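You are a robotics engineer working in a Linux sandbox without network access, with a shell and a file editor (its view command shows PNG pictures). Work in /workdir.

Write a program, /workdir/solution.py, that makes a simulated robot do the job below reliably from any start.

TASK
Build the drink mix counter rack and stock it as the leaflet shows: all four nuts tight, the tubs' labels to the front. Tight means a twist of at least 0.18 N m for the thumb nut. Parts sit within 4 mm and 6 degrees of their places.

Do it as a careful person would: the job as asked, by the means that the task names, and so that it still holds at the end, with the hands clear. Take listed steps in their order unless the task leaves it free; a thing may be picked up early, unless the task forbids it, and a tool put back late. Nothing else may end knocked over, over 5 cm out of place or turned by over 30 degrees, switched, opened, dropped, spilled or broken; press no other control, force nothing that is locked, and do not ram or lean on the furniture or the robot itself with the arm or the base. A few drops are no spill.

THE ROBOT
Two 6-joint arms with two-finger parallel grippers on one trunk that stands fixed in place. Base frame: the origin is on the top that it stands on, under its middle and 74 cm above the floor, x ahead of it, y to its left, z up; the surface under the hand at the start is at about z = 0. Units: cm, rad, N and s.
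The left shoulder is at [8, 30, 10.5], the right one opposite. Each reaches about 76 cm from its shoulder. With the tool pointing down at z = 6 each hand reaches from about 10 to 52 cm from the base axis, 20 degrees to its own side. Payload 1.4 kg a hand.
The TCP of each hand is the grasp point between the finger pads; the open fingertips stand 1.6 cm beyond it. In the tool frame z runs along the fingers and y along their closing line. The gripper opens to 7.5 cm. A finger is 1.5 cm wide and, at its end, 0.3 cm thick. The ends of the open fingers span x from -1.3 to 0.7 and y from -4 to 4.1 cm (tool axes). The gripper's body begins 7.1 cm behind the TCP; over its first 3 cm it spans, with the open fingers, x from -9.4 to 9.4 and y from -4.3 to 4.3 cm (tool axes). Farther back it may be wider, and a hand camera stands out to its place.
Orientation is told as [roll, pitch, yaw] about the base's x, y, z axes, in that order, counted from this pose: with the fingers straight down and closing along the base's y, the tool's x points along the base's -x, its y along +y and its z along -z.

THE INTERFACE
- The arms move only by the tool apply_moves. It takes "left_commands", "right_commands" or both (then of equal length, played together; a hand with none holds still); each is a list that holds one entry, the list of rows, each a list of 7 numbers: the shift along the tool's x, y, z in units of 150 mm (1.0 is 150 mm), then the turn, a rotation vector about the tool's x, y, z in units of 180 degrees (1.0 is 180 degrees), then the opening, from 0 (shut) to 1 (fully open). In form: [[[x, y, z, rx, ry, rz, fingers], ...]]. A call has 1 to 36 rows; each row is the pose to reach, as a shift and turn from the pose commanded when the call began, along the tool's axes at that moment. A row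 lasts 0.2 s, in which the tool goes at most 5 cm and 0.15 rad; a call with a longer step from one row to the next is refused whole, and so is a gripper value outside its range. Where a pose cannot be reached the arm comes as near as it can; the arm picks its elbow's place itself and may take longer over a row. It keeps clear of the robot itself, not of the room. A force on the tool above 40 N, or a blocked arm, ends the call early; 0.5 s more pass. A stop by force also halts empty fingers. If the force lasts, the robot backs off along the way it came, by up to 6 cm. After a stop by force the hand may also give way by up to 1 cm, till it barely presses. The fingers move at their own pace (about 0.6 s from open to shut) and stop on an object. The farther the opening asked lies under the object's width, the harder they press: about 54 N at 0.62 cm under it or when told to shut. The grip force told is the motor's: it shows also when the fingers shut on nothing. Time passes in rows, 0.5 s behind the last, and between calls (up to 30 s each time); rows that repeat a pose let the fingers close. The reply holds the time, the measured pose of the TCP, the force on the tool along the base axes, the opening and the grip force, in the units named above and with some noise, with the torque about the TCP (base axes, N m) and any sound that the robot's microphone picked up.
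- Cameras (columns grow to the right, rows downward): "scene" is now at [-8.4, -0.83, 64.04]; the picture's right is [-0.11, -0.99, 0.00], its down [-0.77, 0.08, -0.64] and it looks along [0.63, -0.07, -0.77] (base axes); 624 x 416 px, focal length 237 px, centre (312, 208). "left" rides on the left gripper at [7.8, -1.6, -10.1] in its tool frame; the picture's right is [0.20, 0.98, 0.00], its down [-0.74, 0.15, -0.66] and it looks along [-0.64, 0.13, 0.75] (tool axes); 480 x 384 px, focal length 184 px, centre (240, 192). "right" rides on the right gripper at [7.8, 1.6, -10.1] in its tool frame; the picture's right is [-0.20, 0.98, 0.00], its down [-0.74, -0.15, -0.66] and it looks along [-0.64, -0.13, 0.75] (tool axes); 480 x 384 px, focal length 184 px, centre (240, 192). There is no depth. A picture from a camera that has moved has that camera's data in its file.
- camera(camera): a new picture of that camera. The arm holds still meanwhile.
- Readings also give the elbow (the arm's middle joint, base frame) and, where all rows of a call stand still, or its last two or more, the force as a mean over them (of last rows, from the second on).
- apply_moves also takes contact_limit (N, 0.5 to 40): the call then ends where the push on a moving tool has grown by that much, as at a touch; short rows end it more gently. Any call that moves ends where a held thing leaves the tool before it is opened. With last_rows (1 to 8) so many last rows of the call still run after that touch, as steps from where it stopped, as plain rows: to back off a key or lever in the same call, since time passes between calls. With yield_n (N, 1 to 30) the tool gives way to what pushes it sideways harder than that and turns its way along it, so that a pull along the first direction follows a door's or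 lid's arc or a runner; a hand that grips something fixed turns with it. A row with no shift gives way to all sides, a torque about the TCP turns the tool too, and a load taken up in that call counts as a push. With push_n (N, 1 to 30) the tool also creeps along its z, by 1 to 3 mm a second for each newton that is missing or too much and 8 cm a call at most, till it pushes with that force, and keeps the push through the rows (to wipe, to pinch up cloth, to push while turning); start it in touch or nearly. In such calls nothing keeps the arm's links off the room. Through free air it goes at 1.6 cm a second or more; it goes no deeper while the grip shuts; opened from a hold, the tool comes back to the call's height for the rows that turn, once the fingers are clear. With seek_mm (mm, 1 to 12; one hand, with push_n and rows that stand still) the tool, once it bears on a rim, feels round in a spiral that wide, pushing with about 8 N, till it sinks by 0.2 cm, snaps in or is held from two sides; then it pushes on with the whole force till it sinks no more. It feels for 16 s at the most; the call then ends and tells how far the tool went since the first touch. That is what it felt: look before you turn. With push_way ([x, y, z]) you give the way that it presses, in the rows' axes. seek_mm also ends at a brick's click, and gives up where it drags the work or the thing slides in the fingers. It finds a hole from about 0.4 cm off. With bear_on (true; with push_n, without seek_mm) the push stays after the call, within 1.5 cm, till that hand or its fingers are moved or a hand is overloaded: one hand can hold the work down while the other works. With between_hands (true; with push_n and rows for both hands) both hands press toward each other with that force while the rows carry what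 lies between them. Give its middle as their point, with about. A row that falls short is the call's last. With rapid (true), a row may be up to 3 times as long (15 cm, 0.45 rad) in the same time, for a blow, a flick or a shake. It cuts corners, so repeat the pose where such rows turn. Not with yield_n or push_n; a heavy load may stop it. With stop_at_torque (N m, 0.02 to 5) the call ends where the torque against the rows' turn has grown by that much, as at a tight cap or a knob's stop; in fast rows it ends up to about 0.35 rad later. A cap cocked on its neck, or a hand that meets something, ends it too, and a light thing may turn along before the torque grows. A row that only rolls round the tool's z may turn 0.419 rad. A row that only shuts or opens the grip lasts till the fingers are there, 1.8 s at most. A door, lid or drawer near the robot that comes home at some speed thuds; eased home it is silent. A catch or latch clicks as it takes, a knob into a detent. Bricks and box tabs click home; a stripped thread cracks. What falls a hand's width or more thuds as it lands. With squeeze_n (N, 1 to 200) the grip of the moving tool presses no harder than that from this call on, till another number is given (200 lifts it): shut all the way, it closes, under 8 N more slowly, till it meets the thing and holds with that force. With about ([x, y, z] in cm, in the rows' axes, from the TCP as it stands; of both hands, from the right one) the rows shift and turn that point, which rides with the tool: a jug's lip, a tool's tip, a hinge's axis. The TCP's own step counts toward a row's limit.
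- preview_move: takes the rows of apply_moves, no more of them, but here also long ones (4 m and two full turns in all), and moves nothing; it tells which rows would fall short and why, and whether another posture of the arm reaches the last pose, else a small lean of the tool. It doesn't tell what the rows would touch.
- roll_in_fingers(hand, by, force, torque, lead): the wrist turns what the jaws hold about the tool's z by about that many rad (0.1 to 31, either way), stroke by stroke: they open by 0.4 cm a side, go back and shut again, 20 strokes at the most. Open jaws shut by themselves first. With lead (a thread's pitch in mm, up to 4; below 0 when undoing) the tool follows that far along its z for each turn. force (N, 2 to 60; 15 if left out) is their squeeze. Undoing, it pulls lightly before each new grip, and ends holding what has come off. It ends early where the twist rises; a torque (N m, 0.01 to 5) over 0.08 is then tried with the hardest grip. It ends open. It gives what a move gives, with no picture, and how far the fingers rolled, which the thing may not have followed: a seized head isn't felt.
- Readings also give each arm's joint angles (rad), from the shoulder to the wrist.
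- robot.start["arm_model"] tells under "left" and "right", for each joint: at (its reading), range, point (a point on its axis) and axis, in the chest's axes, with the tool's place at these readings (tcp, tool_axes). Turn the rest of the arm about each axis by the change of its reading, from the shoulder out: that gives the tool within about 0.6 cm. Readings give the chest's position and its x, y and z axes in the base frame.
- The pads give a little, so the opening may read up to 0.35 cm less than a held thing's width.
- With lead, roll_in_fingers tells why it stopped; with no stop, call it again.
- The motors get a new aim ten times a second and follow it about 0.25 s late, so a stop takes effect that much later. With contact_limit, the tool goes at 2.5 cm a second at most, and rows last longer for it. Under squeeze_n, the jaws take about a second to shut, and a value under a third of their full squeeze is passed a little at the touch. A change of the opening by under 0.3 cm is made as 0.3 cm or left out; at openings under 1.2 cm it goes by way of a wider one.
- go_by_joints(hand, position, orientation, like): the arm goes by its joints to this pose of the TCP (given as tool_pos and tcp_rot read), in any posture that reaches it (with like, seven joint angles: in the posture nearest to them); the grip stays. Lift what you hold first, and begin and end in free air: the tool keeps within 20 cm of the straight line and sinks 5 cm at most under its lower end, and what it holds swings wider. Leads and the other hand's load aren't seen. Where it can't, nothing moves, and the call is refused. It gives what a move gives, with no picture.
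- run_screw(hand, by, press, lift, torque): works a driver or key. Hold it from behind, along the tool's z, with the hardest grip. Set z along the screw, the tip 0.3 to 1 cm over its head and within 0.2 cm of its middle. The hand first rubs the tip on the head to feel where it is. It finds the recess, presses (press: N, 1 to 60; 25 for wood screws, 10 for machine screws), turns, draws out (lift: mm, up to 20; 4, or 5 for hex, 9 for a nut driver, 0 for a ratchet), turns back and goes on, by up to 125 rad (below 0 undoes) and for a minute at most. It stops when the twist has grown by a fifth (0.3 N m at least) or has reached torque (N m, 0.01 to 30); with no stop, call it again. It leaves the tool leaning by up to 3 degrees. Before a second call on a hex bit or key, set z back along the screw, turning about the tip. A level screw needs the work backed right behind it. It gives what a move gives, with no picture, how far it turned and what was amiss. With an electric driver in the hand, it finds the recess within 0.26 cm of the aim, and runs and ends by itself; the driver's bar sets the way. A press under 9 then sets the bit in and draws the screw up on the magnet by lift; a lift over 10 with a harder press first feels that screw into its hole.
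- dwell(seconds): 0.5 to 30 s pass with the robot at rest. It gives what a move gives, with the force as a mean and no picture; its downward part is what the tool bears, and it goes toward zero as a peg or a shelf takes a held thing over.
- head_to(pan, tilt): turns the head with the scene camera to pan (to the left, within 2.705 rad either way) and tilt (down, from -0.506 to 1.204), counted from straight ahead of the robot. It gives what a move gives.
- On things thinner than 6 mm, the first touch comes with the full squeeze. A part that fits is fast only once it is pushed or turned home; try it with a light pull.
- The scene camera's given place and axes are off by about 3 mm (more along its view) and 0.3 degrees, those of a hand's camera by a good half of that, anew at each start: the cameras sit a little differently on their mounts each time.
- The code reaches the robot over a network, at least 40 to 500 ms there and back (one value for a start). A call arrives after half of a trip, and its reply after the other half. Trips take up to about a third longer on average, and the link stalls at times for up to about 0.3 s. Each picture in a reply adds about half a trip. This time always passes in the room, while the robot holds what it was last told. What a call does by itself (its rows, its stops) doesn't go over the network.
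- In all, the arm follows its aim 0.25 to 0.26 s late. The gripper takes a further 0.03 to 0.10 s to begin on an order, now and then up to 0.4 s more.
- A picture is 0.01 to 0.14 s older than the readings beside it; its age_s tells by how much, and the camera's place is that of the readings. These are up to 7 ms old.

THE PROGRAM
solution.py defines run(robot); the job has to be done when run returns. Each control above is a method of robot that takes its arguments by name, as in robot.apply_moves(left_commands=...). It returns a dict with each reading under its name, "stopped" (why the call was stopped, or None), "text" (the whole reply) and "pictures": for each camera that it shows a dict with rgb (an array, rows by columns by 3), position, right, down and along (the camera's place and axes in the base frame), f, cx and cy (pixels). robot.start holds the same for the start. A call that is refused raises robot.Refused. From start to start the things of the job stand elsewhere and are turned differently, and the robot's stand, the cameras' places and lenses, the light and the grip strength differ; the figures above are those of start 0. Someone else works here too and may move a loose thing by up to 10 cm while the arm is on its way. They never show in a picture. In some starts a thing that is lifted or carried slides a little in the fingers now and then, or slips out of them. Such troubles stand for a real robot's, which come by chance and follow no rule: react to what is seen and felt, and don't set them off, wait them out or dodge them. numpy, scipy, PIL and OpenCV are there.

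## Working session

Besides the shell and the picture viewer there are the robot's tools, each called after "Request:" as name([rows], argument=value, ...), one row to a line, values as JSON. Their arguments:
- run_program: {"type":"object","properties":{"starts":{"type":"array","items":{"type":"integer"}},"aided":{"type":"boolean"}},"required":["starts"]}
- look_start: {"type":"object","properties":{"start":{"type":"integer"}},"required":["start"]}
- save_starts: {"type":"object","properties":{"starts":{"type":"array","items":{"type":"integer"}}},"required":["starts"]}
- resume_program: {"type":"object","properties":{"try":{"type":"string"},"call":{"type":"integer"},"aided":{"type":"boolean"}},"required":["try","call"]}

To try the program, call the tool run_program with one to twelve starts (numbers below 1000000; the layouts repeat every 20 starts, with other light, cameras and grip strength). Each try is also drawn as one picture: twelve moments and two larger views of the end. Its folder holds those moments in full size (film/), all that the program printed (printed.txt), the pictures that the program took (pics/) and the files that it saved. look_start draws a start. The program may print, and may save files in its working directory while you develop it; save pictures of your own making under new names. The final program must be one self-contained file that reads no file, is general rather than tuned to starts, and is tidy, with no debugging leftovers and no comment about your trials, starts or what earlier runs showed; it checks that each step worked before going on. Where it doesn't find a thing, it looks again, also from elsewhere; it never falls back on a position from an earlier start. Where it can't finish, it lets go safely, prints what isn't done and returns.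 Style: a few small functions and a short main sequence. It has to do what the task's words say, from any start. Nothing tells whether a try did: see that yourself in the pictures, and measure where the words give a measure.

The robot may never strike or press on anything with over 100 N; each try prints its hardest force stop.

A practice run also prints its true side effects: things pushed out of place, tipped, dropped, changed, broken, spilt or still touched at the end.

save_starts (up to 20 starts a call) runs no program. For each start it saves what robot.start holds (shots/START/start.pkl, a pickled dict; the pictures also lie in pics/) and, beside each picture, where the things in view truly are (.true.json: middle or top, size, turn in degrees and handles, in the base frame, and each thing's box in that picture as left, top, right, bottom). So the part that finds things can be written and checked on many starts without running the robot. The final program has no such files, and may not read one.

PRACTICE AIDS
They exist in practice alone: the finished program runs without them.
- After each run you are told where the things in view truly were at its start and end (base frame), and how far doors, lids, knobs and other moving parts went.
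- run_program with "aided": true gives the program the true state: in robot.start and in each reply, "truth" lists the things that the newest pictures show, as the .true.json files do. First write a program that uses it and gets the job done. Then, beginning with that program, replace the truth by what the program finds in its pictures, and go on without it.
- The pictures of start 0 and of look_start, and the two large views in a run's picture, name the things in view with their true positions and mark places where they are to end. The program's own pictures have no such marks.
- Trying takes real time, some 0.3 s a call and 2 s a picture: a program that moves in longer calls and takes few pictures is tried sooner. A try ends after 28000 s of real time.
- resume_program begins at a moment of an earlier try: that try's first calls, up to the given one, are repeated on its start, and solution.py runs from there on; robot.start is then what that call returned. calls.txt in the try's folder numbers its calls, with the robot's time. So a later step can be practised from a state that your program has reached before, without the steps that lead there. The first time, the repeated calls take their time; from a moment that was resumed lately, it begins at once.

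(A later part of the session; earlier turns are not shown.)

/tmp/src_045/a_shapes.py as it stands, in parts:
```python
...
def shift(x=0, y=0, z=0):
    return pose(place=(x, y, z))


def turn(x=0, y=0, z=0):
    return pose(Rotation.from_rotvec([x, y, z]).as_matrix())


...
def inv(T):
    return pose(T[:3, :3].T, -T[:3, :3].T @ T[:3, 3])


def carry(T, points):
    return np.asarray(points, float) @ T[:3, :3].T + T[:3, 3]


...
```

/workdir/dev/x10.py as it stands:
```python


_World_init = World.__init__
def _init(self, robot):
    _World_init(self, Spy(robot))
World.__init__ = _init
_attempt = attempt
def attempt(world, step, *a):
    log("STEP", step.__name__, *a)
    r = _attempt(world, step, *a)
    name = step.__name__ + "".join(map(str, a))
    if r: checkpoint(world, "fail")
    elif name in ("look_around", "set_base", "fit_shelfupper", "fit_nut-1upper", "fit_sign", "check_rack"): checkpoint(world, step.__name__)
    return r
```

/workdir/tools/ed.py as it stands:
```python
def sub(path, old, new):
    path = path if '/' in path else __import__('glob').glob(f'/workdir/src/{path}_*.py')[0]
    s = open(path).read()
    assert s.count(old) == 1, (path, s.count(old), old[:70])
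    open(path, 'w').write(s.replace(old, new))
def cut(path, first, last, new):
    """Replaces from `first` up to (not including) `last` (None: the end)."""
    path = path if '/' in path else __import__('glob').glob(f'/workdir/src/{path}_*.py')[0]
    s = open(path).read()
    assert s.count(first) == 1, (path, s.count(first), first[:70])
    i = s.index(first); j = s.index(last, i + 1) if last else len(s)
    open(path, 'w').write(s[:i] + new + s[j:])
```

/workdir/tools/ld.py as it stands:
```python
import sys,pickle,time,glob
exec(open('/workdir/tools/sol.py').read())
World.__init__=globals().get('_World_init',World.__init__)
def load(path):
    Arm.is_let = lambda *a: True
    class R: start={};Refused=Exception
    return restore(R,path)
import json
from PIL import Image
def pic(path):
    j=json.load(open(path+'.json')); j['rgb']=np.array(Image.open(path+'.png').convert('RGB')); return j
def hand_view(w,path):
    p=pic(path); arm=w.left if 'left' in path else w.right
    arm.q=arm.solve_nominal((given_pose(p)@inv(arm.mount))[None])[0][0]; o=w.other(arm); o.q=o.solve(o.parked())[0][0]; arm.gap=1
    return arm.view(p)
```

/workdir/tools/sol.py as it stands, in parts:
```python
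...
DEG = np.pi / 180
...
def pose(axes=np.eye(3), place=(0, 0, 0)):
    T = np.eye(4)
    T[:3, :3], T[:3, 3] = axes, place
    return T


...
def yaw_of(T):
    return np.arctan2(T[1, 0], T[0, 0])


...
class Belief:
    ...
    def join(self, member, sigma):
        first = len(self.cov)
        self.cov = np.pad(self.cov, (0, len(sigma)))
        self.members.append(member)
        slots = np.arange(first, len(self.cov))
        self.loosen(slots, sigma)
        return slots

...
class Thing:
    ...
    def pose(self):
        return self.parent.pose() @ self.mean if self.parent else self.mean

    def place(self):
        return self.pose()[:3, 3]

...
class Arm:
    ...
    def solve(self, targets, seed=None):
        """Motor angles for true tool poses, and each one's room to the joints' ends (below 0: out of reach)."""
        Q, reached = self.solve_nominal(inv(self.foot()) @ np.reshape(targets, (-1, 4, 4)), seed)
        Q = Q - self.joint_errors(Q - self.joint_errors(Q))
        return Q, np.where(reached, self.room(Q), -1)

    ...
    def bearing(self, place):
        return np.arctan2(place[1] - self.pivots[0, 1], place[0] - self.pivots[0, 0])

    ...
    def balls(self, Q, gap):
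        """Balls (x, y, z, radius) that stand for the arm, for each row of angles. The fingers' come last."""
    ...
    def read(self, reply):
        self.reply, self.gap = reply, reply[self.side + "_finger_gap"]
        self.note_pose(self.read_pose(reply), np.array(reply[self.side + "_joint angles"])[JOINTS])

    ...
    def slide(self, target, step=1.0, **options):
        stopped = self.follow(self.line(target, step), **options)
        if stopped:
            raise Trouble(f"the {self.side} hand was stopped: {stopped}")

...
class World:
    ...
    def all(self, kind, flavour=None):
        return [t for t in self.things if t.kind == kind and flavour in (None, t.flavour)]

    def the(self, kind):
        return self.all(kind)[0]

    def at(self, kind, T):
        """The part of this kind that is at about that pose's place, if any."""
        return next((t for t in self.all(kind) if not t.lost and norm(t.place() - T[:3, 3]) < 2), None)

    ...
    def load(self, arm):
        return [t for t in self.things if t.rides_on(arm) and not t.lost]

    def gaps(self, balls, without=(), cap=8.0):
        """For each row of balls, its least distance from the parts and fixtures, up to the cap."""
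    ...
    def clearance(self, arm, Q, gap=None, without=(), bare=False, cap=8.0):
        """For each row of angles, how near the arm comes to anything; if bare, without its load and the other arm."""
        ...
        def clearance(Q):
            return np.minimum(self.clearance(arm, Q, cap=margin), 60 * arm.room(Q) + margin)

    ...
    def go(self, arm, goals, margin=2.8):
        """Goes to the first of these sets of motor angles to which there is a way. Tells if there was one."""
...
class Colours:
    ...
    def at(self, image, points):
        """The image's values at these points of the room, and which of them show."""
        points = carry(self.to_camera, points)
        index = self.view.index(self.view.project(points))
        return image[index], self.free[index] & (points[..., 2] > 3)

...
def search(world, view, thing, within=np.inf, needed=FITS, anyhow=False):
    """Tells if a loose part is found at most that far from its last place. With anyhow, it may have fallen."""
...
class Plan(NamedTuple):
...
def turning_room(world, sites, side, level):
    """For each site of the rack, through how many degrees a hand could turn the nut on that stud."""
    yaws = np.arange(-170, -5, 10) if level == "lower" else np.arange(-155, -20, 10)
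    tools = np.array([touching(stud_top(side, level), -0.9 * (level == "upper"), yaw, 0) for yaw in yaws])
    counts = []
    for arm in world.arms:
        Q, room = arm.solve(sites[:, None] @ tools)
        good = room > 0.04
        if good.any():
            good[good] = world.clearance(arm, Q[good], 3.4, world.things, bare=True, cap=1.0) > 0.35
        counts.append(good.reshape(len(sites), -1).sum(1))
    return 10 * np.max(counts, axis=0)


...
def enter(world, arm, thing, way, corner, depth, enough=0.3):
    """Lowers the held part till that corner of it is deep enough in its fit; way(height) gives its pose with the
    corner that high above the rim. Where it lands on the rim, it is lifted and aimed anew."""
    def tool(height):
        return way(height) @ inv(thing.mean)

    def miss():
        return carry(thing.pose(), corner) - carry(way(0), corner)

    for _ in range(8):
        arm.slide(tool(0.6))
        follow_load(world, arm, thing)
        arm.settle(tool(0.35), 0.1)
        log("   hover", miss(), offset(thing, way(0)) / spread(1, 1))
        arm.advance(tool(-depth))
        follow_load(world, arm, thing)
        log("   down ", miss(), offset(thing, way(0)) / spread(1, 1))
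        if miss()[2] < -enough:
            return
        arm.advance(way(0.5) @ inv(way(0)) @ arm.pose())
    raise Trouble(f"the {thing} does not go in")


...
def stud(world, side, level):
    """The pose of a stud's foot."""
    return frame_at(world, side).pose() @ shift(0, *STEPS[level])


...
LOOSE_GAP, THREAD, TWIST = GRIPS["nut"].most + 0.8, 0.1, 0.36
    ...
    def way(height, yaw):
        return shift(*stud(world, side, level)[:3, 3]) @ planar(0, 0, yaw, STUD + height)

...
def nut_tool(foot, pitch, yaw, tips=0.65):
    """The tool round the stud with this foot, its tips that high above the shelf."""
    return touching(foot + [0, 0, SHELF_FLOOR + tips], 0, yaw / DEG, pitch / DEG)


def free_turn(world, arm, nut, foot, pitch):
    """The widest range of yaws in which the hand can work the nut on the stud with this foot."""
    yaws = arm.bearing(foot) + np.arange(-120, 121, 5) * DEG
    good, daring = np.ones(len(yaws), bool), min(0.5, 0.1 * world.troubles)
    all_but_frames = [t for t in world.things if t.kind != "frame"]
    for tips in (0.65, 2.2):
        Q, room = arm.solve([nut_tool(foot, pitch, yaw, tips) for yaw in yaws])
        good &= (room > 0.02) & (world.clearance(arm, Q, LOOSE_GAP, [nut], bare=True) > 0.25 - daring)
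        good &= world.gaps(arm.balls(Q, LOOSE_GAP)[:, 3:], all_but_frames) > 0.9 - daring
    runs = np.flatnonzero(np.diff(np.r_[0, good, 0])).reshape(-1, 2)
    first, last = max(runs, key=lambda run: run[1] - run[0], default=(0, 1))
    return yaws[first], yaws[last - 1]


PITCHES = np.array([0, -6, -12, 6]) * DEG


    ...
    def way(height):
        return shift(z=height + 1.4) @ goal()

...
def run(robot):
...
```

```bash
cd /workdir && tools/build.sh dev/dev.py dev/x10.py >/dev/null; cp solution.py tools/sol.py; cat tools/build.sh; cat > /tmp/t7.py <<'E'
exec(open('/workdir/tools/ld.py').read())
w=load('runs/048_start213/state_fail.pkl')
print(w.the('base').place(), yaw_of(w.the('base').pose())/DEG, w.troubles)
for a in w.arms: print(a.side, a.mean[:6].round(2), (a.mean[12:18]/DEG).round(1), a.limits.round(2).tolist())
w.troubles=0
for side in (1,-1):
    foot=stud(w,side,'upper')[:3,3]; nut=w.at('nut',stud(w,side,'upper')); print(side,foot,nut)
    for arm in w.arms:
      for pitch in (6,0,-6,-12,-18):
        yaws=arm.bearing(foot)+np.arange(-180,181,5)*DEG
        s=''
        res=[]
        for tips in (0.65,2.2):
            Q,room=arm.solve([nut_tool(foot,pitch*DEG,y,tips) for y in yaws])
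            c=w.clearance(arm,Q,LOOSE_GAP,[nut] if nut else [],bare=True)
            g=w.gaps(arm.balls(Q,LOOSE_GAP)[:,3:],[t for t in w.things if t.kind!='frame'])
            res.append(np.where(room<=0.02,'r',np.where(c<=.25,'c',np.where(g<=.9,'g','#'))))
        print(arm.side[0],f'{pitch:4d}',''.join(a if a!='#' else b.upper() if b!='#' else '#' for a,b in zip(*res)), round(arm.bearing(foot)/DEG))
E
python3 /tmp/t7.py
```

```text
#!/bin/bash
# build.sh [dev files...] -> solution.py
cd /workdir
cat src/[a-z]_*.py "$@" > solution.py
cp solution.py tools/sol.py
[23.27  6.23  0.02] -87.60048048855882 0
left [-1.03  0.92 -0.18  0.   -0.01  0.  ] [-1.   0.5 -0.5  0.2 -2.9  0.5] [[-2.58, 3.02], [-1.54, 2.06], [0.03, 3.05], [-1.54, 1.54], [0.03, 3.11], [-2.06, 2.06]]
right [-2.55  0.55  0.11 -0.   -0.01 -0.  ] [-0.2  0.2 -0.5 -3.4 -0.   0.2] [[-2.58, 3.02], [-1.54, 2.06], [0.03, 3.05], [-1.54, 1.54], [0.03, 3.11], [-2.06, 2.06]]
1 [26.65 -4.34 11.25] nut
l    6 rrrrrrrrrrrrrrrrrrrrrrrrrrrrrrrrrrrrrrrrrrrrrrrrrrrrrrrrrrrrrrrrrrrrrrrrr -59
l    0 rrrrrrrrrrrrRRrrrrrrrrrrrrrrrrrrrrrrrrrrrrrrrrrrrrrrrrrrrrrccrrrrrrrrrrrr -59
l   -6 rrrrrrrrrrrr##RRRrrrrrrrrrrrrrrrrrrrrrrrrrrrrrrrrrrrrrrrccccccrrrrrrrrrrr -59
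l  -12 rrrrrrrrrrr#####Rrrrrrrrrrrrrrrrrrrrrrrrrrrrrrrrrrrrrrrrccccccrrrrrrrrrrr -59
l  -18 rrrrrrrrrrr#####RRrrrrrrrrrrrrrrrrrrrrrrrrrrrrrrrrrrrrrrccccccrrrrrrrrrrr -59
r    6 rrrrrrrrrrrrccccccccccccccggcccccccccccccccggggggggggRRRRRRRrrrrrrrrrrrrr 51
r    0 rrrrrrrrrrrcccccccccccccccgrrrrrrrrrrrrrrrrrgggggRRRRRRRR###rrrrrrrrrrrrr 51
r   -6 rrrrrrrrrrccccccccccrrrrrrrrrrrrrrrrrrrrrrrrrrrrrrrRRRR######rrrrrrrrrrrr 51
r  -12 rrrrrrrrrrgccccccccrrrrrrrrrrrrrrrrrrrrrrrrrrrrrrrrrRRR######rrrrrrrrrrrr 51
r  -18 rrrrrrrrrrggccccccrrrrrrrrrrrrrrrrrrrrrrrrrrrrrrrrrrrRR#######rrrrrrrrrrr 51
-1 [25.74 17.04 11.21] None
l    6 rrrrrrrrrrrr######ggggggggggcccccccccccccccggcccccccccccccccgrrrrrrrrrrrr -33
l    0 rrrrrrrrrrr##########gggggggcccccccccccccccggcccccccccccccccggrrrrrrrrrrr -33
l   -6 rrrrrrrrrrr#############gggcccccccccccccccccccccccccccccccccgggrrrrrrrrrr -33
l  -12 rrrrrrrrrr#############RRRggrrrrrrrrrrrrrrrrrccccccccccccccggg#rrrrrrrrrr -33
l  -18 rrrrrrrrr###ccccc####RRcrrrrrrrrrrrrrrrrrrrrrrrrrcccccccccgg####rrrrrrrrr -33
r    6 rrrrrrrrrrrrrrrrrrrrrrrrrrrrrrrrrrrrrrrrrrrrrrrrrrrrrrrrrrrrrrrrrrrrrrrrr 67
r    0 rrrrrrrrrrrrrrrrrrrrrrrrrrrrrrrrrrrrrrrrrrrrrrrrrrrrrrrrrrrrrrrrrrrrrrrrr 67
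r   -6 rrrrrrrrrrrrrrrrrrrrrrrrrrrrrrrrrrrrrrrrrrrrrrrrrrrrrrrrrrrrrrrrrrrrrrrrr 67
r  -12 rrrrrrrrrrrrrrrrrrrrrrrrrrrrrrrrrrrrrrrrrrrrrrrrrrrrrrrrrrrrrrrrrrrrrrrrr 67
r  -18 rrrrrrrrrrrrrrrrrrrrrrrrrrrrrrrrrrrrrrrrrrrrrrrrrrrrrrrrrrrrrrrrrrrrrrrrr 67
```

```bash
cd /workdir && grep -n "def turning_room" -A14 /tmp/final_a.py; grep -n "^STUD\|STUD,\|SHELF_FLOOR" src/a_shapes.py | head; grep -n "def touching" -A8 src/*.py; grep -n "def reach" -A16 src/*.py; grep -n "def find_again" -A40 src/*.py
```

```text
2047:def turning_room(world, sites, side, level):
2048-    """For each site of the rack, through how many degrees a hand could turn the nut on that stud."""
2049-    yaws = np.arange(-170, -5, 10) if level == "lower" else np.arange(-155, -20, 10)
2050-    tools = np.array([touching(stud_top(side, level), 0, yaw, 0) for yaw in yaws])
2051-    counts = []
2052-    for arm in world.arms:
2053-        Q, room = arm.solve(sites[:, None] @ tools)
2054-        good = room > 0.04
2055-        if good.any():
2056-            good[good] = world.clearance(arm, Q[good], 3.4, world.things, bare=True, cap=1.0) > 0.35
2057-        counts.append(good.reshape(len(sites), -1).sum(1))
2058-    return 10 * np.max(counts, axis=0)
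2059-
2060-
2061-RACK_FILLING = Shape([[(-12.5, 12.5), (y - 2.8, y + 2.8), (PLATE, PLATE + z + 2)] for y, z in STEPS.values()]
207:STUD = 1.7
209:SHELF_FLOOR, POCKET = 0.4, 5.35
225:    "shelf": Shape([[(-12.5, 12.5), (-2.8, 2.8), (0, SHELF_FLOOR)]]
228:                   rims=[(x, 0, 0.36, SHELF_FLOOR) for x in (-SPAN, SPAN)]),
src/f_handle.py:182:def touching(point, depth, *degrees):
src/f_handle.py-183-    """A tool pose with this yaw, pitch and roll, whose fingertips reach that far past the point."""
src/f_handle.py-184-    return pointing(point, *np.radians(degrees)) @ shift(z=depth - TIP)
src/f_handle.py-185-
src/f_handle.py-186-
src/f_handle.py-187-def unzip(pairs):
src/f_handle.py-188-    return tuple(map(np.array, zip(*pairs)))
src/f_handle.py-189-
src/f_handle.py-190-
src/f_handle.py:328:def reach(world, arm, *tools):
src/f_handle.py-329-    """Goes to the first of these tool poses that is free and within reach."""
src/f_handle.py-330-    Q, room = arm.solve(np.array(tools))
src/f_handle.py-331-    if room.max() < 0:
src/f_handle.py-332-        raise Trouble(f"the {arm.side} hand cannot reach there")
src/f_handle.py-333-    merit = np.minimum(room, 0.02) * 200 + world.clearance(arm, Q, cap=0.5)
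src/f_handle.py-334-    if not world.go(arm, [Q[k] for k in np.argsort(-merit, kind="stable") if room[k] >= 0]):
src/f_handle.py-335-        raise Trouble(f"the {arm.side} arm finds no free way")
src/f_handle.py-336-
src/f_handle.py-337-
src/f_handle.py-338-def holds_it(arm, thing):
src/f_handle.py-339-    return GRIPS[thing.kind].least - 0.45 < arm.gap < GRIPS[thing.kind].most + 0.3
src/f_handle.py-340-
src/f_handle.py-341-
src/f_handle.py-342-def close_in(world, arm, thing, grasp):
src/f_handle.py-343-    """Grips the part, after looking whether it is still there."""
src/f_handle.py-344-    arm.grip(GRIPS[thing.kind].opening)
src/f_handle.py:109:def find_again(world, thing):
src/f_handle.py-110-    """Looks for a part that is not where it was: near by, then from the head, then everywhere."""
src/f_handle.py-111-    def found_from(place):
src/f_handle.py-112-        if place is not None:
src/f_handle.py-113-            return not search_near(world, place, [thing], 20 + norm((place - last[:3, 3])[:2]), anyhow)
src/f_handle.py-114-        for arm in world.arms:
src/f_handle.py-115-            world.park(arm)
src/f_handle.py-116-        return not survey(world, [thing], anyhow)
src/f_handle.py-117-
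src/f_handle.py-118-    thing = thing.parent if thing.parent is world.the("holder") else thing
src/f_handle.py-119-    thing.attach(None)
src/f_handle.py-120-    last, anyhow = thing.pose(), thing.kind not in ("base", "holder")
src/f_handle.py-121-    thing.missing, thing.placed, thing.ruled_out = True, False, []
src/f_handle.py-122-    if stands_in_slot(world, thing):
src/f_handle.py-123-        return
src/f_handle.py-124-    for place in (last[:3, 3] * [1, 1, 0], last[:3, 3] * [1, 1, 0.3], None, None, *stations(world)):
src/f_handle.py-125-        if found_from(place):
src/f_handle.py-126-            if not anyhow or lies_there(world, thing):
src/f_handle.py-127-                thing.ruled_out = []
src/f_handle.py-128-                return
src/f_handle.py-129-            thing.ruled_out.append(thing.place())
src/f_handle.py-130-            thing.mean, thing.missing = last, True
src/f_handle.py-131-    raise Trouble(f"the {thing} is not to be found")
src/f_handle.py-132-
src/f_handle.py-133-
src/f_handle.py-134-def look_at(world, thing, facing=(-0.9, 0, 0.5)):
src/f_handle.py-135-    """Looks at a loose part from near by, and searches for it if it is not there."""
src/f_handle.py-136-    arm = world.work_with(nearer_arm(world, thing.place()))
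src/f_handle.py-137-    go_and_see(world, arm, top_of(thing), 17 + thing.shape.radius / 2, 3, np.array(facing))
src/f_handle.py-138-    if not shows(world, arm, thing):
src/f_handle.py-139-        find_again(world, thing)
src/f_handle.py-140-
src/f_handle.py-141-
src/f_handle.py-142-def calibrate(world, arm):
src/f_handle.py-143-    """Looks at the parts from several sides, till the arm's model agrees with the pictures."""
src/f_handle.py-144-    world.work_with(arm)
src/f_handle.py-145-    targets = sorted((t for t in world.things if not t.parent and not t.lost),
src/f_handle.py-146-                     key=lambda t: norm(t.place()[:2] - arm.pivots[0, :2]))
src/f_handle.py-147-    base, good = world.the("base"), 0
src/f_handle.py-148-    for k, target in enumerate([base, base, *targets[:8:2], base, *targets[1:8:2], base]):
src/f_handle.py-149-        distance, margin = (36, 7) if good < 1 else (27, 5) if good < 3 else (20, 3)
```

```bash
cd /workdir && for s in 200 201 216; do echo == $s; grep -n "does not go in" -B22 runs/048_start$s/dev.txt | grep -E "hover|down|TROUBLE|STEP" | cut -c1-170 | head -14; done; grep -n '"nut"' src/a_shapes.py src/f_handle.py | cut -c1-220
```

```text
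== 200
473-[666 1490s]    down  [-0.03 -0.   -0.4 ] [-0.03 -0.   -0.4  -0.75 -0.38 -0.28]
475-[672 1498s]    hover [ 0.06 -0.12  0.44] [ 0.06 -0.12  0.44 -0.33 -0.14  0.03]
477-[674 1499s]    down  [ 0.06 -0.05 -0.39] [ 0.06 -0.05 -0.39 -0.7  -0.49 -0.48]
479-[680 1507s]    hover [0.01 0.08 0.36] [ 0.01  0.08  0.36 -0.02 -0.04  0.07]
481-[682 1508s]    down  [ 0.04  0.02 -0.42] [ 0.04  0.02 -0.42 -0.47 -0.38 -0.07]
483-[686 1514s]    hover [ 0.02 -0.06  0.34] [ 0.02 -0.06  0.34  0.1   0.16  0.04]
485-[688 1515s]    down  [ 0.08  0.07 -0.43] [ 0.08  0.07 -0.43 -0.57 -0.58  0.02]
487-[693 1522s]    hover [ 0.05 -0.01  0.4 ] [ 0.05 -0.01  0.4  -0.06 -0.1   0.3 ]
489-[695 1524s]    down  [-0.04  0.12 -0.43] [-0.04  0.12 -0.43 -0.44 -0.39 -0.06]
491-[701 1531s]    hover [0.02 0.04 0.23] [ 0.02  0.04  0.23  0.13 -0.19 -0.06]
493-[703 1533s]    down  [-0.04  0.04 -0.44] [-0.04  0.04 -0.44 -0.66 -0.54  0.18]
494:[704 1535s] TROUBLE fit_nut the nut does not go in 
== 201
488-[667 1441s]    down  [-0.07 -0.25 -0.3 ] [-0.26  0.   -0.3  -0.51  0.8  -0.51]
490-[672 1447s]    hover [-0.05  0.02  0.32] [ 0.01  0.05  0.32  0.27 -0.11  0.18]
492-[674 1449s]    down  [-0.08 -0.12 -0.3 ] [-0.14  0.05 -0.3  -0.96  0.65 -0.15]
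494-[678 1454s]    hover [-0.02 -0.02  0.34] [-0.03  0.02  0.34 -0.19  0.15 -0.4 ]
496-[680 1455s]    down  [-0.11 -0.11 -0.31] [-0.13  0.08 -0.31 -0.42  0.25 -0.11]
498-[686 1462s]    hover [-0.02  0.08  0.36] [0.07 0.04 0.36 0.2  0.03 0.49]
500-[688 1464s]    down  [-0.08 -0.11 -0.34] [-0.13  0.05 -0.34 -0.53  0.04 -0.16]
502-[694 1471s]    hover [0.05 0.06 0.39] [ 0.07 -0.03  0.39 -0.43 -0.05  0.31]
504-[696 1473s]    down  [-0.12 -0.11 -0.32] [-0.14  0.09 -0.32 -0.5   0.47 -0.17]
506-[702 1480s]    hover [-0.05  0.07  0.32] [ 0.06  0.07  0.32 -0.1  -0.35 -0.22]
508-[704 1482s]    down  [-0.25 -0.1  -0.31] [-0.16  0.22 -0.31  0.55  0.4  -0.05]
509:[705 1484s] TROUBLE fit_nut the nut does not go in 
== 216
337-[421 923s]    down  [ 0.07  0.09 -0.52] [-0.04 -0.1  -0.52  0.03  0.03  0.36]
339-[425 928s]    hover [-0.01 -0.01  0.4 ] [ 0.01  0.01  0.4  -0.12  0.    0.3 ]
341-[427 929s]    down  [ 0.05 -0.15 -0.5 ] [-0.09  0.13 -0.5   0.05 -0.14 -0.35]
343-[433 936s]    hover [0.02 0.24 0.32] [ 0.04 -0.23  0.32 -0.39 -0.03 -0.11]
345-[435 938s]    down  [ 0.1  -0.23 -0.52] [-0.16  0.19 -0.52 -0.03 -0.09  0.31]
347-[441 944s]    hover [ 0.01 -0.17  0.29] [-0.05  0.16  0.29  0.25 -0.05 -0.04]
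349-[443 946s]    down  [ 0.06  0.   -0.51] [-0.06 -0.02 -0.51 -0.22  0.1   0.09]
351-[447 951s]    hover [ 0.01 -0.    0.42] [-0.01  0.    0.42 -0.27  0.02 -0.  ]
353-[449 952s]    down  [ 0.15  0.   -0.54] [-0.15 -0.04 -0.54 -0.24 -0.28 -0.11]
355-[455 959s]    hover [-0.2   0.14  0.36] [ 0.22 -0.08  0.36  0.13 -0.26 -0.19]
357-[457 961s]    down  [ 0.14  0.03 -0.54] [-0.13 -0.07 -0.54 -0.22  0.14  0.64]
358:[458 962s] TROUBLE fit_nut the nut does not go in 
src/a_shapes.py:231:    "nut": Shape(rounds=[(0, 0, 1.27, 0.51, NUT_HEIGHT), (0, 0, 0.69, 0, 0.51)], rims=[(0, 0, 0.28, NUT_HEIGHT)]),
src/a_shapes.py:247:         "nut": [turn(x=-tilt * DEG) for tilt in (0, 41.5, 90, 104, 180)], "tub": [turn(), turn(x=-88.6 * DEG)]}
src/f_handle.py:174:         "sign": Grip(0.4, 0.4, 2.4), "nut": Grip(1.5, 2.54, 3.75), "tub": Grip(4.04, 4.26, 5.45, 25)}
src/f_handle.py:208:    if kind == "nut":
src/f_handle.py:347:    if thing.kind == "nut" and not thing.parent:
src/f_handle.py:440:    others = [t for t in world.things if t is not thing and not t.parent and t.kind in ("nut", "tub", "shelf")]
src/f_handle.py:446:    if thing.kind == "nut":
```

```bash
cd /workdir && cat > /tmp/t8.py <<'E'
import glob,re
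for d in sorted(glob.glob('runs/04[4-8]_start*')):
    try: L=open(d+'/dev.txt').read().splitlines()
    except: continue
    out=[];cur=None
    for l in L:
        if 'STEP' in l:
            if cur: out.append(cur)
            cur=[] if 'fit_nut' in l else None
        if cur is None: continue
        m=re.search(r'down +\[ *(\S+) +(\S+) +([^\] ]+)',l)
        if m: cur.append(m[3])
        m=re.search(r'end +\[ *(\S+) +(\S+) +([^\] ]+)',l)
        if m: cur.append('e'+m[3])
        m=re.search(r'height (\S+)',l)
        if m and not any(c.startswith('h') for c in cur): cur.append('h'+m[1])
        if 'TROUBLE' in l: cur.append('!')
    if out: print(d[5:],' | '.join(' '.join(c) for c in out))
E
python3 /tmp/t8.py | cut -c1-330; sed -n 196,232p src/f_handle.py; sed -n 342,420p src/f_handle.py
```

```text
048_start200 -0.84 e-0.01 h0.55 | -0.24 -0.32 -0.86 e-0.23 h0.38 | -0.24 -0.7 e-0.03 h0.52 | -0.3 -0.38 -0.4 -0.39 -0.42 -0.43 -0.43 -0.44 ! -0.24 -0.23 -0.73 e-0.05 h0.59
048_start201 -0.31 -0.34 -0.38 -0.92 e-0.11 h0.57 | -0.38 -0.91 e0.02 h0.51 | -0.31 -0.35 -0.35 -0.92 e-0.19 h0.43 | -0.28 -0.28 -0.3 -0.3 -0.31 -0.34 -0.32 -0.31 ! -0.89 e-0.07 h0.47
048_start202 -0.22 -0.25 -0.83 e-0.03 h0.49 | -0.83 e-0.01 h0.6 | -0.54 -0.8 e0.02 h0.5 | -0.79 e0.04 h0.54
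048_start203 -0.85 e-0.05 h0.52 | -0.32 -0.35 -0.36 -0.81 e-0.03 h0.57 | -0.22 -0.79 e0.04 h0.51 | -0.31 -0.72 e0.03 h0.5
048_start205 -0.71 e-0.06 h0.42 | -0.74 e-0.02 h0.42 | -0.78 e0.01 h0.56 | -0.15 -0.7 e0.02 h0.5
048_start208 -0.78 e-0.1 h0.44 | ! -0.77 e-0.01 h0.51 | -0.6 e0.06 h0.57 | -0.78 e0.02 h0.47
048_start210 -0.64 e-0.02 h0.47 | -0.82 e-0.11 h0.46 | -0.67 e0.02 h0.64 | -0.73 e-0.02 h0.47
048_start211 -0.82 e-0.08 h0.49 | -0.81 e0. h0.51 | -0.69 e0.04 h0.62 | -0.23 -0.26 -0.84 e0. h0.51
048_start213 -0.81 e-0.16 h0.54 | -0.74 e-0.07 h0.47 | ! ! -0.65 e0. ! ! ! ! ! h0.64 !
048_start215 -0.76 e-0.1 h0.5 | -0.77 e-0.03 h0.42 | -0.18 -0.74 e0.02 h0.54 | -0.69 e0.11 h0.64
048_start216 -0.81 e-0.07 h0.46 | -0.45 -0.48 -0.52 -0.5 -0.52 -0.51 -0.54 -0.54 ! -0.42 -0.47 -0.48 -0.49 -0.5 -0.94 e-0.06 h0.4 | -0.12 -0.43 -0.12 -0.67 e0.01 h0.52 | -0.18 -0.2 -0.19 -0.18 -0.75 e0.08 h0.62
        return [(touching((x, y, 2.05), 0.7, yaw, pitch), pitch / 60)
                for x, y, yaw, pitch in pairs((-SPAN, SPAN), (-6.5, 0, 7), (-90, 90), (0, 15, 30))]
    if kind == "frame":
        return ([(touching((0, 0.2, 8.6), 1.6, 90, pitch), abs(pitch - 30) / 60) for pitch in range(10, 55, 5)]
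                + [(touching((0, 0.22, 5.6), 0.1, yaw, pitch), 2)
                   for yaw, pitch in pairs((0, 180), (-90, -70, -55, -50, 62, 68, 75, 90))])
    if kind == "shelf":
        return [(touching((side * x, 0, 1.1), 0.8, 90 + side * 90, pitch), pitch / 60 + (x < 3) * (2 - x / 4))
                for side, x, pitch in pairs((-1, 1), (3, 0, -4), range(0, 40, 5)) if x > 0 or pitch < 20]
    if kind == "sign":
        return [(touching((side * x, 0, 6.2), 1.2, 90 + side * 90, pitch), abs(x - 2) / 15 + pitch / 100)
                for side, x, pitch in pairs((-1, 1), range(-4, 9, 2), range(20, 55, 5)) if x > 0 or pitch < 40]
    if kind == "nut":
        return ([(touching((0, 0, 1.1), 0.75 if abs(pitch) < 125 else 0.05, yaw, pitch), min(1.5, abs(pitch) / 40))
                 for yaw, pitch in pairs(ALL_ROUND, range(-170, 181, 10))]
                + [(touching((0, 0, 1.1), 0.55, *angles), 1.8) for angles in pairs(ALL_ROUND, (-30, -20), (-10, 10))])
    return [(touching((0, 0, 5.4), 1.2, yaw, pitch), abs(pitch) / 100 + (not 0 <= pitch <= 50))
            for yaw, pitch in pairs(ALL_ROUND, range(-150, 151, 10))]


def tool_efforts(world, arm, thing, tools, opening):
    """The arm's cost of going to these tool poses and of lifting or drawing back. After troubles it dares more."""
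    costs, chosen = np.full(len(tools), np.inf), np.flatnonzero(arm.solve(tools)[1] > 0.01)
    if len(chosen):
        tools = tools[chosen]
        Q, room = arm.solve(np.stack([tools, shift(z=ABOVE) @ tools, tools @ shift(z=-ABOVE)], 1))
        clear = world.clearance(arm, Q, opening, [thing], bare=True, cap=1.0)
        room, clear = room.reshape(-1, 3).min(1), clear.reshape(-1, 3).min(1)
        good = (room > 0.01) & (clear > -0.07 * world.troubles)
        costs[chosen] = np.where(good, 2 - np.minimum(room / 0.25, 1) - clear - 5 * np.minimum(clear, 0), np.inf)
    return costs


def efforts(world, arm, thing, poses, holds, taking=True, slope=0.25):
    """For each pose of the part and each hold, the arm's cost of taking or leaving it there. The fingers' closing
    line may have that slope."""
    poses, holds, grip = np.array(poses), np.array(holds), GRIPS[thing.kind]
def close_in(world, arm, thing, grasp):
    """Grips the part, after looking whether it is still there."""
    arm.grip(GRIPS[thing.kind].opening)
    planned = thing.pose() @ grasp
    reach(world, arm, *[planned @ shift(z=-back) for back in (BACK, 4, ABOVE)])
    if thing.kind == "nut" and not thing.parent:
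        search(world, world.view(arm), thing, 2, anyhow=True)
    if not shows(world, arm, thing):
        find_again(world, thing)
        raise Trouble(f"the {thing} was not at its place")
    if norm((thing.pose() @ grasp - planned)[:3] * [10, 10, 10, 1]) > 2.5:
        raise Trouble(f"the {thing} has been moved")
    arm.slide(thing.pose() @ grasp @ shift(z=-ABOVE))
    if not shows(world, arm, thing) or arm.miss(thing.pose() @ grasp @ shift(z=-ABOVE)) > 1.2:
        raise Trouble(f"the {thing} has been moved")
    arm.settle(thing.pose() @ grasp @ shift(z=-ABOVE), 0.3)
    arm.advance(thing.pose() @ grasp)
    if arm.miss(thing.pose() @ grasp) < 1.2:
        arm.settle(thing.pose() @ grasp, 0.2)
    if arm.miss(thing.pose() @ grasp) > 0.6:
        raise Trouble(f"the fingers do not get round the {thing}")
    arm.grip(0, GRIPS[thing.kind].squeeze)
    if not holds_it(arm, thing):
        raise Trouble(f"the fingers missed the {thing}")


def take(world, plan):
    cost, thing, arm, grasp, _ = plan
    if cost == np.inf:
        raise Trouble(f"neither hand can take the {thing} to its place")
    if thing.parent is not world.work_with(arm):
        close_in(world, arm, thing, grasp)
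        thing.clasp(arm, grasp, IN_HAND)
        thing.placed, thing.clues = False, thing.clues * 0.5
        arm.slide(shift(z=ABOVE) @ arm.pose(), 0.7)
    check_load(world, arm, thing)


def let_go(world, arm, thing, parent, play):
    """Leaves the part with its new parent, and draws the hand back."""
    arm.grip(min(GRIPS[thing.kind].most, arm.gap + 0.35) + RELEASE)
    thing.attach(parent)
    thing.play = play
    back_off(world, arm)


def back_off(world, arm):
    """Draws the empty hand back by the freest of a few straight ways."""
    here = arm.pose()
    ends = [end for way in (4.5, 3, 1.5) for end in (here @ shift(z=-way), shift(z=way) @ here,
                                                     arm.lifted(here @ shift(z=-way / 2), way / 2, 0.035 * way))]
    Q, room = arm.solve([between(here, end, part) for end in ends for part in (0.3, 0.6, 1)], arm.q)
    merits = np.minimum(world.clearance(arm, Q), [0.2, 0.5, 1] * len(ends)) + 100 * np.minimum(room, 0)
    arm.slide(ends[np.argmax(merits.reshape(-1, 3).sum(1) - 0.02 * np.arange(len(ends)))], 0.8)


def check_load(world, arm, thing):
    """Feels whether the part is still in the fingers and looks how it lies there. Tells if it showed."""
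    if not holds_it(arm, thing):
        raise Trouble(f"the {thing} slipped out of the fingers")
    other = world.other(arm)
    thing.loosen(thing.play * 0.3)
    return any([shows(world, eye, thing) for eye in ([arm] if other.is_parked() else [other, arm])])


def carry_over(world, arm, thing, goal, height):
    """Carries the held part to a little over that height above the goal, which is a function giving its pose."""
    reach(world, arm, *[shift(z=height + more) @ goal() @ inv(thing.mean) for more in (2.5, 1.2, 0.3)])
    check_load(world, arm, thing)


def move_on_table(world, plan):
    _, thing, arm, _, goal = plan
    take(world, plan)
    carry_over(world, arm, thing, lambda: goal, 0.5)
    arm.slide(shift(z=0.8) @ goal @ inv(thing.mean))
    arm.advance(shift(z=-0.1) @ goal @ inv(thing.mean))
    let_go(world, arm, thing, None, ON_TABLE)
    if upright(goal):
```

```bash
cd /workdir && cat > /tmp/e1.py <<'E'
exec(open('tools/ed.py').read())
cut('i','def free_turn','PITCHES =','''def free_turn(world, arm, nut, foot, pitch):
    """The widest range of yaws in which the hand can work the nut on the stud with this foot. At the range's high end
    there is room to come and go."""
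    def free(tips):
        Q, room = arm.solve([nut_tool(foot, pitch, yaw, tips) for yaw in yaws])
        all_but_frames = [t for t in world.things if t.kind != "frame"]
        return ((room > 0.02) & (world.clearance(arm, Q, LOOSE_GAP, [nut], bare=True) > 0.25 - daring)
                & (world.gaps(arm.balls(Q, LOOSE_GAP)[:, 3:], all_but_frames) > 0.9 - daring))

    yaws, daring = arm.bearing(foot) + np.arange(-120, 121, 5) * DEG, min(0.5, 0.1 * world.troubles)
    down, up = free(0.65), free(2.2)
    runs = [(low, high) for high in np.flatnonzero(up) for low in range(high) if down[low:high + 1].all()]
    return yaws[list(max(runs, key=lambda run: run[1] - run[0], default=(0, 0)))]


''')
sub('g','-0.9 * (level == "upper"), yaw, 0)','0, yaw, 0)')
sub('h','''corner that high above the rim. Where it lands on the rim, it is lifted and aimed anew."""
    def tool(height):
        return way(height) @ inv(thing.mean)
''','''corner that high above the rim. Where it lands on the rim, it is lifted and aimed anew, later a little aside."""
    def tool(height):
        return shift(*aside) @ way(height) @ inv(thing.mean)
''')
sub('h','''    for _ in range(8):
        arm.slide(tool(0.6))''','''    for k in range(10):
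        aside = carry(turn(z=2.4 * k), (0.16 * (k > 2), 0, 0))
        arm.slide(tool(0.6))''')
E
python3 /tmp/e1.py; cat tools/ed.py; grep -n "def search\b" -A45 src/e_find.py; grep -n "def lies_there" -A14 src/f_handle.py; grep -n "def search_near" -A14 src/f_handle.py;  grep -n "def stands_in_slot" -A14 src/f_handle.py; sed -n 240,259p src/a_shapes.py
```

```text
def sub(path, old, new):
    path = path if '/' in path else __import__('glob').glob(f'/workdir/src/{path}_*.py')[0]
    s = open(path).read()
    assert s.count(old) == 1, (path, s.count(old), old[:70])
    open(path, 'w').write(s.replace(old, new))
def cut(path, first, last, new):
    """Replaces from `first` up to (not including) `last` (None: the end)."""
    path = path if '/' in path else __import__('glob').glob(f'/workdir/src/{path}_*.py')[0]
    s = open(path).read()
    assert s.count(first) == 1, (path, s.count(first), first[:70])
    i = s.index(first); j = s.index(last, i + 1) if last else len(s)
    open(path, 'w').write(s[:i] + new + s[j:])
157:def search(world, view, thing, within=np.inf, needed=FITS, anyhow=False):
158-    """Tells if a loose part is found at most that far from its last place. With anyhow, it may have fallen."""
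159-    places = free_places(world, thing, within, anyhow)
160-    rests = RESTS[thing.kind] + LEANING.get(thing.kind, []) if anyhow else RESTS[thing.kind][:1]
161-    alike = ("nut", "tub", "holder") if thing.kind == "nut" else ("nut", "tub")
162-    known = [t for t in world.things if anyhow and t.kind in alike and t is not thing and not t.lost]
163-    colours, sight, belief = Colours(world, view, known), world.sight(view), world.belief
164-    group, last = [t for t in world.things if t.rides_on(thing)], thing.pose()
165-    before, results = (belief.means(), belief.cov.copy(), thing.parent, thing.missing), []
166-    for guess, score in [found for rest in rests if len(places) for found in colours.likely_poses(thing, places, rest)]:
167-        if results and score < max(results)[0] - 1.1 - 2 * anyhow:
168-            continue
169-        if thing.kind == "base" and guess[:2, 0] @ last[:2, 0] < 0:
170-            guess = guess @ turn(z=np.pi)
171-        thing.put(None, guess, ON_TABLE * [2, 2, 1, 1, 1, 2.5] if upright(guess) else TUMBLED)
172-        thing.missing = False
173-        if not upright(guess):
174-            thing.rest_on(carry(guess, thing.shape.middles)[:, 2].min())
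175-        seen = fit(belief, sight, group, needed).get(thing)
176-        merit = score + seen.quality + anyhow * seen.evidence() if seen and seen.fits and seen.count > 25 else 0
177-        if merit > CONVINCING[thing.kind] + 0.2 * anyhow and is_apart(world, thing):
178-            merit += (0.05 if thing.shape.round else 0.25) * upright(guess)
179-            merit -= 0.01 * anyhow * norm(guess[:2, 3] - last[:2, 3])
180-            results.append((merit, len(results), belief.means(), belief.cov))
181-        belief.set_means(before[0])
182-        belief.cov, thing.parent, thing.missing = before[1].copy(), *before[2:]
183-    if results:
184-        *_, means, belief.cov = max(results)
185-        belief.set_means(means)
186-        back = inv(thing.mean) @ last
187-        if thing.shape.round:
188-            thing.mean = thing.mean @ turn(z=np.arctan2(back[1, 0] - back[0, 1], back[0, 0] + back[1, 1]))
189-        thing.parent, thing.missing, thing.placed, thing.confirmed, thing.clues = None, False, False, False, 0.0
190-        thing.play = ON_TABLE if upright(thing.pose()) else TUMBLED
191-    return bool(results)
192-
193-
194-def survey(world, things, anyhow=False):
195-    """Searches for these parts with the scene camera, also turning the head. Returns those not found."""
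196-    pan, tilt = world.robot.start["head pan, tilt"] + RANDOM.normal(size=2) * 0.1 * (world.troubles > 0)
197-    for more_pan, more_tilt in ((0, 0), (-0.4, -0.1), (0.4, 0)):
198-        world.robot.head_to(pan=pan + more_pan, tilt=min(tilt + more_tilt, 1.2))
199-        view = world.view(world.head)
200-        world.study(view)
201-        things = [thing for thing in things if not search(world, view, thing, anyhow=anyhow)]
202-        if not things:
104:def lies_there(world, thing):
105-    """Searches from near by for a part that may have fallen over, close to its place."""
106-    return not search_near(world, thing.place(), [thing], 4.5, True, 15 + thing.shape.radius)
107-
108-
109-def find_again(world, thing):
110-    """Looks for a part that is not where it was: near by, then from the head, then everywhere."""
111-    def found_from(place):
112-        if place is not None:
113-            return not search_near(world, place, [thing], 20 + norm((place - last[:3, 3])[:2]), anyhow)
114-        for arm in world.arms:
115-            world.park(arm)
116-        return not survey(world, [thing], anyhow)
117-
118-    thing = thing.parent if thing.parent is world.the("holder") else thing
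58:def search_near(world, place, things, within=np.inf, anyhow=False, distance=30):
59-    """Searches for these parts with a hand's camera over that place. Returns those not found."""
60-    arm = world.work_with(nearer_arm(world, place))
61-    go_and_see(world, arm, place + ring(distance / 5, 1.5), distance, facing=(0, 0, 1.5))
62-    view = world.view(arm)
63-    world.study(view)
64-    return [thing for thing in things if not search(world, view, thing, within, anyhow=anyhow)]
65-
66-
67-def stations(world):
68-    """Places over which the hands' cameras see the whole table between them."""
69-    places = grid((16, 42), (20, 38, 0, -20, -40), [0])
70-    return [place for place in places if world.right_end < place[1] < world.left_end]
71-
72-
88:def stands_in_slot(world, thing):
89-    """Looks whether a lost frame or sign stands in a slot near its last place, even askew."""
90-    last = thing.pose()
91-    for parent, local in vacant_slots(world, thing):
92-        if norm(carry(parent.pose(), local[:3, 3]) - last[:3, 3]) < 8:
93-            thing.put(parent, local, ASKEW[thing.kind])
94-            thing.missing = False
95-            arm = world.work_with(nearer_arm(world, thing.place()))
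96-            go_and_see(world, arm, top_of(thing), 24, 4, thing.pose()[:3, int(thing.kind == "sign")] * -0.5)
97-            if shows(world, arm, thing):
98-                return True
99-            thing.put(None, last, TUMBLED)
100-            thing.missing = True
101-    return False
102-
    """A frame's pose in the base."""
    return shift(side * SPAN, CHANNEL_Y, PLATE)


# The turns in which a part can lie on the table, first the usual one. A nut that is left at 104 degrees tips on.
RESTS = {"base": [turn()], "holder": [turn()], "shelf": [turn()], "sign": [],
         "frame": [turn(y=side * np.pi / 2) for side in (1, -1)],
         "nut": [turn(x=-tilt * DEG) for tilt in (0, 41.5, 90, 104, 180)], "tub": [turn(), turn(x=-88.6 * DEG)]}
# And the turns in which it may lean on something after a fall.
LEANING = {"tub": [turn(x=-tilt * DEG) for tilt in (18, 40, 65)],
           "shelf": [turn(*tilts * DEG) for tilts in np.array([(22, 0), (-22, 0), (0, 16), (0, -16)])],
           "frame": [turn(y=tilt * DEG) for tilt in (-68, -45, -22, 22, 45, 68)]}


def resting(shape, rest):
    return shift(z=-carry(rest, shape.middles)[:, 2].min()) @ rest


def upright(T):
    return lean_of(T) < 15 * DEG
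```

```bash
cd /workdir && cat src/k_main.py src/j_tubs.py; sed -n 420,469p src/f_handle.py
```

```text
# ---------------------------------------------------------------- the job

POCKETS = list(itertools.product(STOCK, (0, 1, -1)))
SLACK = 1.15


def look_over(world, parts):
    """Measures these parts of the rack afresh, from both sides and from the head. Returns those that showed."""
    def shown_to(eye):
        return [part for part, sighting in world.study(world.view(eye), parts).items() if sighting.fits]

    front, middles, shown = -world.the("base").pose()[:3, 1], np.array([top_of(part).mean(0) for part in parts]), []
    for part in parts:
        part.loosen(part.play)
        part.clues = 0.3 * part.clues
    for arm in world.arms:
        for ahead, up in ((2.5, 1), (1, 1.5)):
            go_and_see(world, world.work_with(arm), middles, 23, 4, ahead * front + [0, 0.8 * arm.sign, up])
            shown += shown_to(arm)
    world.park(arm)
    shown_to(world.head)
    return shown


def check_rack(world):
    """Looks over the rack, and sets the sign and the tubs right if they have shifted."""
    parts = world.all("sign") + world.all("tub")
    for _ in range(3):
        placed = [part for part in parts if part.placed]
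        shown = look_over(world, placed)
        for part in placed:
            if part not in shown or not sits(world, part, SLACK):
                inspect(world, part)
            part.placed = sits(world, part, SLACK)
            log("   check", part, part.placed, offset(part, world.the("base").pose() @ part.seat) / spread(1, 1))
        if all(part.placed for part in parts):
            return
        if world.loose("sign"):
            fit_sign(world)
        for level, place in POCKETS:
            stock(world, level, place)
    raise Trouble("the sign or a tub does not stay at its place")


def put_away(world, thing):
    """Sets a held part down on the table, or if it cannot stand there, in the holder."""
    def way(height):
        return holder.pose() @ local @ shift(z=CHANNEL_TOP - PLATE + height)

    arm = thing.parent
    if thing.kind in LOOSE:
        move_on_table(world, best_plan(world, thing, free_spots(world, thing, [arm])))
    else:
        holder, local = vacant_slots(world, thing)[0]
        carry_over(world, arm, thing, lambda: way(0), 0)
        enter(world, arm, thing, way, (0, 0, 0), 1.8, 1.2)
        let_go(world, arm, thing, holder, PLAY_IN_SLOT[thing.kind])


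def free_hands(world, keep=()):
    """Draws the hands clear of what they touch, and puts away what they hold, except for these kinds."""
    for arm in world.arms:
        held = next(iter(world.load(arm)), None)
        if held and not holds_it(arm, held):
            held.attach(None)
            held.missing = True
        if arm.opening == 0 and not world.load(arm):
            arm.grip(arm.gap + 1)
        if world.clearance(arm, arm.q)[0] < 1:
            with contextlib.suppress(Trouble):
                arm.slide(shift(z=3) @ arm.pose(), 0.6) if world.load(arm) else back_off(world, arm)
    for thing in world.things:
        if isinstance(thing.parent, Arm) and thing.kind not in keep:
            put_away(world, thing)


def recover(world):
    """Clears up after a trouble, and finds what has been lost. At first, a frame or the sign stays in the hand."""
    free_hands(world, keep=() if world.troubles == 4 else ("frame", "sign"))
    for thing in world.things:
        if thing.missing and world.surveyed:
            find_again(world, thing)


def attempt(world, step, *arguments):
    """Does the step, and tries anew after a trouble. Returns None, or the last trouble if it never worked."""
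    for troubles in range(8):
        world.troubles = troubles
        try:
            if troubles:
                recover(world)
            step(world, *arguments)
            return None
        except Exception as trouble:
            last = trouble
            print(f"A trouble in {step.__name__}: {trouble}.")
            log("TROUBLE", step.__name__, trouble, "" if isinstance(trouble, Trouble) else traceback.format_exc())
    return last


def withdraw(world):
    free_hands(world)
    for arm in world.arms:
        world.park(arm)


SIDES = {1: "right", -1: "left"}
JOB = {"clearing the view": [swing_aside], "finding the parts": [look_around], "setting the base": [set_base],
       **{f"the {name} frame": [fit_frame, side] for side, name in SIDES.items()},
       **{f"the {level} shelf": [fit_shelf, level] for level in STEPS},
       **{f"the {level} {name} nut": [fit_nut, side, level] for level in STEPS for side, name in SIDES.items()},
       "the sign": [fit_sign],
       **{f"{STOCK[level]} tub {k % 3 + 1}": [stock, level, place] for k, (level, place) in enumerate(POCKETS)},
       "the last check": [check_rack]}


def run(robot):
    world, steps = World(robot), list(JOB)
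    expect_parts(world)
    while steps and not (trouble := attempt(world, *JOB[steps[0]])):
        steps.pop(0)
    if steps:
        print(f"Stopped, as {trouble}. Not done: {', '.join(steps)}.")
    world.surveyed = False
    if trouble := attempt(world, withdraw):
        print(f"The hands are not clear, as {trouble}.")


# ---------------------------------------------------------------- the tubs

STOCK = {"upper": "lemon", "lower": "orange"}
IN_POCKET = spread((0.13, 0.13, 0.015), (0.2, 0.2, 1))


def pocket(world, level, place):
    """The pose of a tub that stands in that pocket with its label to the front."""
    shelf = across(*[stud(world, side, level)[:3, 3] for side in (-1, 1)])
    return shelf @ shift(place * POCKET, 0, SHELF_FLOOR)


def find_label(world, tub):
    """Looks at the tub's wall, if need be from several sides, till its turn is known well enough to plan by."""
    for facing in ((-0.9, 0, 0.4), (-0.3, 0.9, 0.4), (-0.3, -0.9, 0.4)):
        if label_doubt(tub) > 25:
            look_at(world, tub, facing)


def watch_tub(world, arm, tub, goal):
    """Brings the other hand's camera to the front of the pocket, best where it sees the tub swing in the fingers."""
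    front, closing = -goal[:3, 1], (goal @ inv(tub.mean))[:3, 1]
    along = closing * np.sign(closing @ (front - [0, arm.sign, 0]))
    watch(world, arm, carry(goal, np.r_[ring(2.2, 2), ring(2.2, 7)]), front + along + [0, 0, 1])


def centre_in_pocket(world, arm, tub, goal):
    """Moves the held tub, just clear of the floor, till it hangs straight over the middle of its pocket."""
    for _ in range(7):
        arm.settle(shift(z=0.15) @ goal() @ inv(tub.mean), 0.1)
        check_load(world, arm, tub)
        miss = offset(tub, goal())
        log("   floor", miss / spread(1, 1))
        if norm(miss[:3]) > 0.9 or norm(miss[:2]) < 0.12 and miss[2] < 0.3 and norm(miss[3:]) < 1.5 * DEG:
            break
    if norm(miss[:3]) > 0.6:
        raise Trouble(f"the {tub} does not go down into its pocket")


def stock(world, level, place):
    """Sets a tub of the right flavour into that pocket, with its label to the front."""
    def goal():
        return pocket(world, level, place)

    def way(height):
        return shift(z=height + 1.4) @ goal()

    if (tub := world.at("tub", goal())) and tub.placed:
        return
    tubs = world.loose("tub", STOCK[level])
    for tub in tubs:
        find_label(world, tub)
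    _, tub, arm, _, _ = pick(world, tubs, [(goal(), 0)])
    carry_over(world, arm, tub, lambda: way(0), 0)
    watch_tub(world, arm, tub, goal())
    enter(world, arm, tub, way, (0, 0, 0), 1.1, 0.7)
    centre_in_pocket(world, arm, tub, goal)
    leave(world, arm, tub, goal(), IN_POCKET)
    if upright(goal):
        thing.loosen(spread(0.1, 1))
        thing.pin(planar(*thing.place()[:2], yaw_of(thing.pose())), spread((99, 99, 0.03), (0.1, 0.1, 999)))
    if not (shows(world, arm, thing) if upright(goal) else lies_there(world, thing)):
        find_again(world, thing)


def pinches(thing):
    """Tool poses in the part's frame from all sides, however it lies, each with a cost."""
    middle = carry(thing.pose(), thing.shape.centre)
    return [(inv(thing.pose()) @ touching(middle, 0.3, yaw, pitch, roll), pitch / 100)
            for yaw, pitch, roll in itertools.product(ALL_ROUND, range(-15, 61, 15), (-12, 0, 12))]


def make_room(world, thing):
    """For a part that no hand can get at: looks at it anew, and dares to go nearer to the neighbours' things. After
    that, sets aside the loose part next to it, or pulls a nut out by any grip."""
    look_at(world, thing)
    y, points = thing.place()[1], carry(thing.pose(), thing.shape.points)
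    world.fence(min(world.right_end, y - 8), max(world.left_end, y + 6))
    others = [t for t in world.things if t is not thing and not t.parent and t.kind in ("nut", "tub", "shelf")]
    for other in sorted(others, key=lambda t: cdist([t.place()], points).min())[:3 * (world.troubles > 0)]:
        around = np.concatenate([points + offset for offset in ring(7, 0)])
        plan = best_plan(world, other, free_spots(world, other, world.arms, around))
        if plan.cost < np.inf and cdist([other.place()], points).min() < 14:
            return move_on_table(world, plan)
    if thing.kind == "nut":
        move_on_table(world, best_plan(world, thing, free_spots(world, thing, world.arms), pinches(thing)))


def pick(world, things, goals):
    """Takes one of these parts so that it can be set at one of the goals. If need be it is first laid down
    elsewhere or otherwise turned."""
    things = [t for t in things if isinstance(t.parent, Arm) or norm(t.place() - goals[0][0][:3, 3]) < 3.5] or things
    plan = cheapest(best_plan(world, thing, goals) for thing in things)
    for _ in range(5):
        if plan.cost < AWKWARD:
            break
        staging = cheapest(best_plan(world, thing, stages(world, thing, goals)) for thing in things)
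        log("   plan", round(plan.cost, 2), "staging", round(staging.cost, 2), staging.arm and (staging.arm.side, staging.goal[:3, 3], round(lean_of(staging.goal) / DEG)))
        if staging.cost >= plan.cost:
            break
        move_on_table(world, staging)
        things = [staging.thing]
        plan = best_plan(world, staging.thing, goals)
    log("   plan", round(plan.cost, 2), plan.arm and (plan.arm.side, round(lean_of(plan.grasp @ DOWN) / DEG)))
    if plan.cost == np.inf and not isinstance(plan.thing.parent, Arm):
        make_room(world, plan.thing)
    take(world, plan)
    return plan
```

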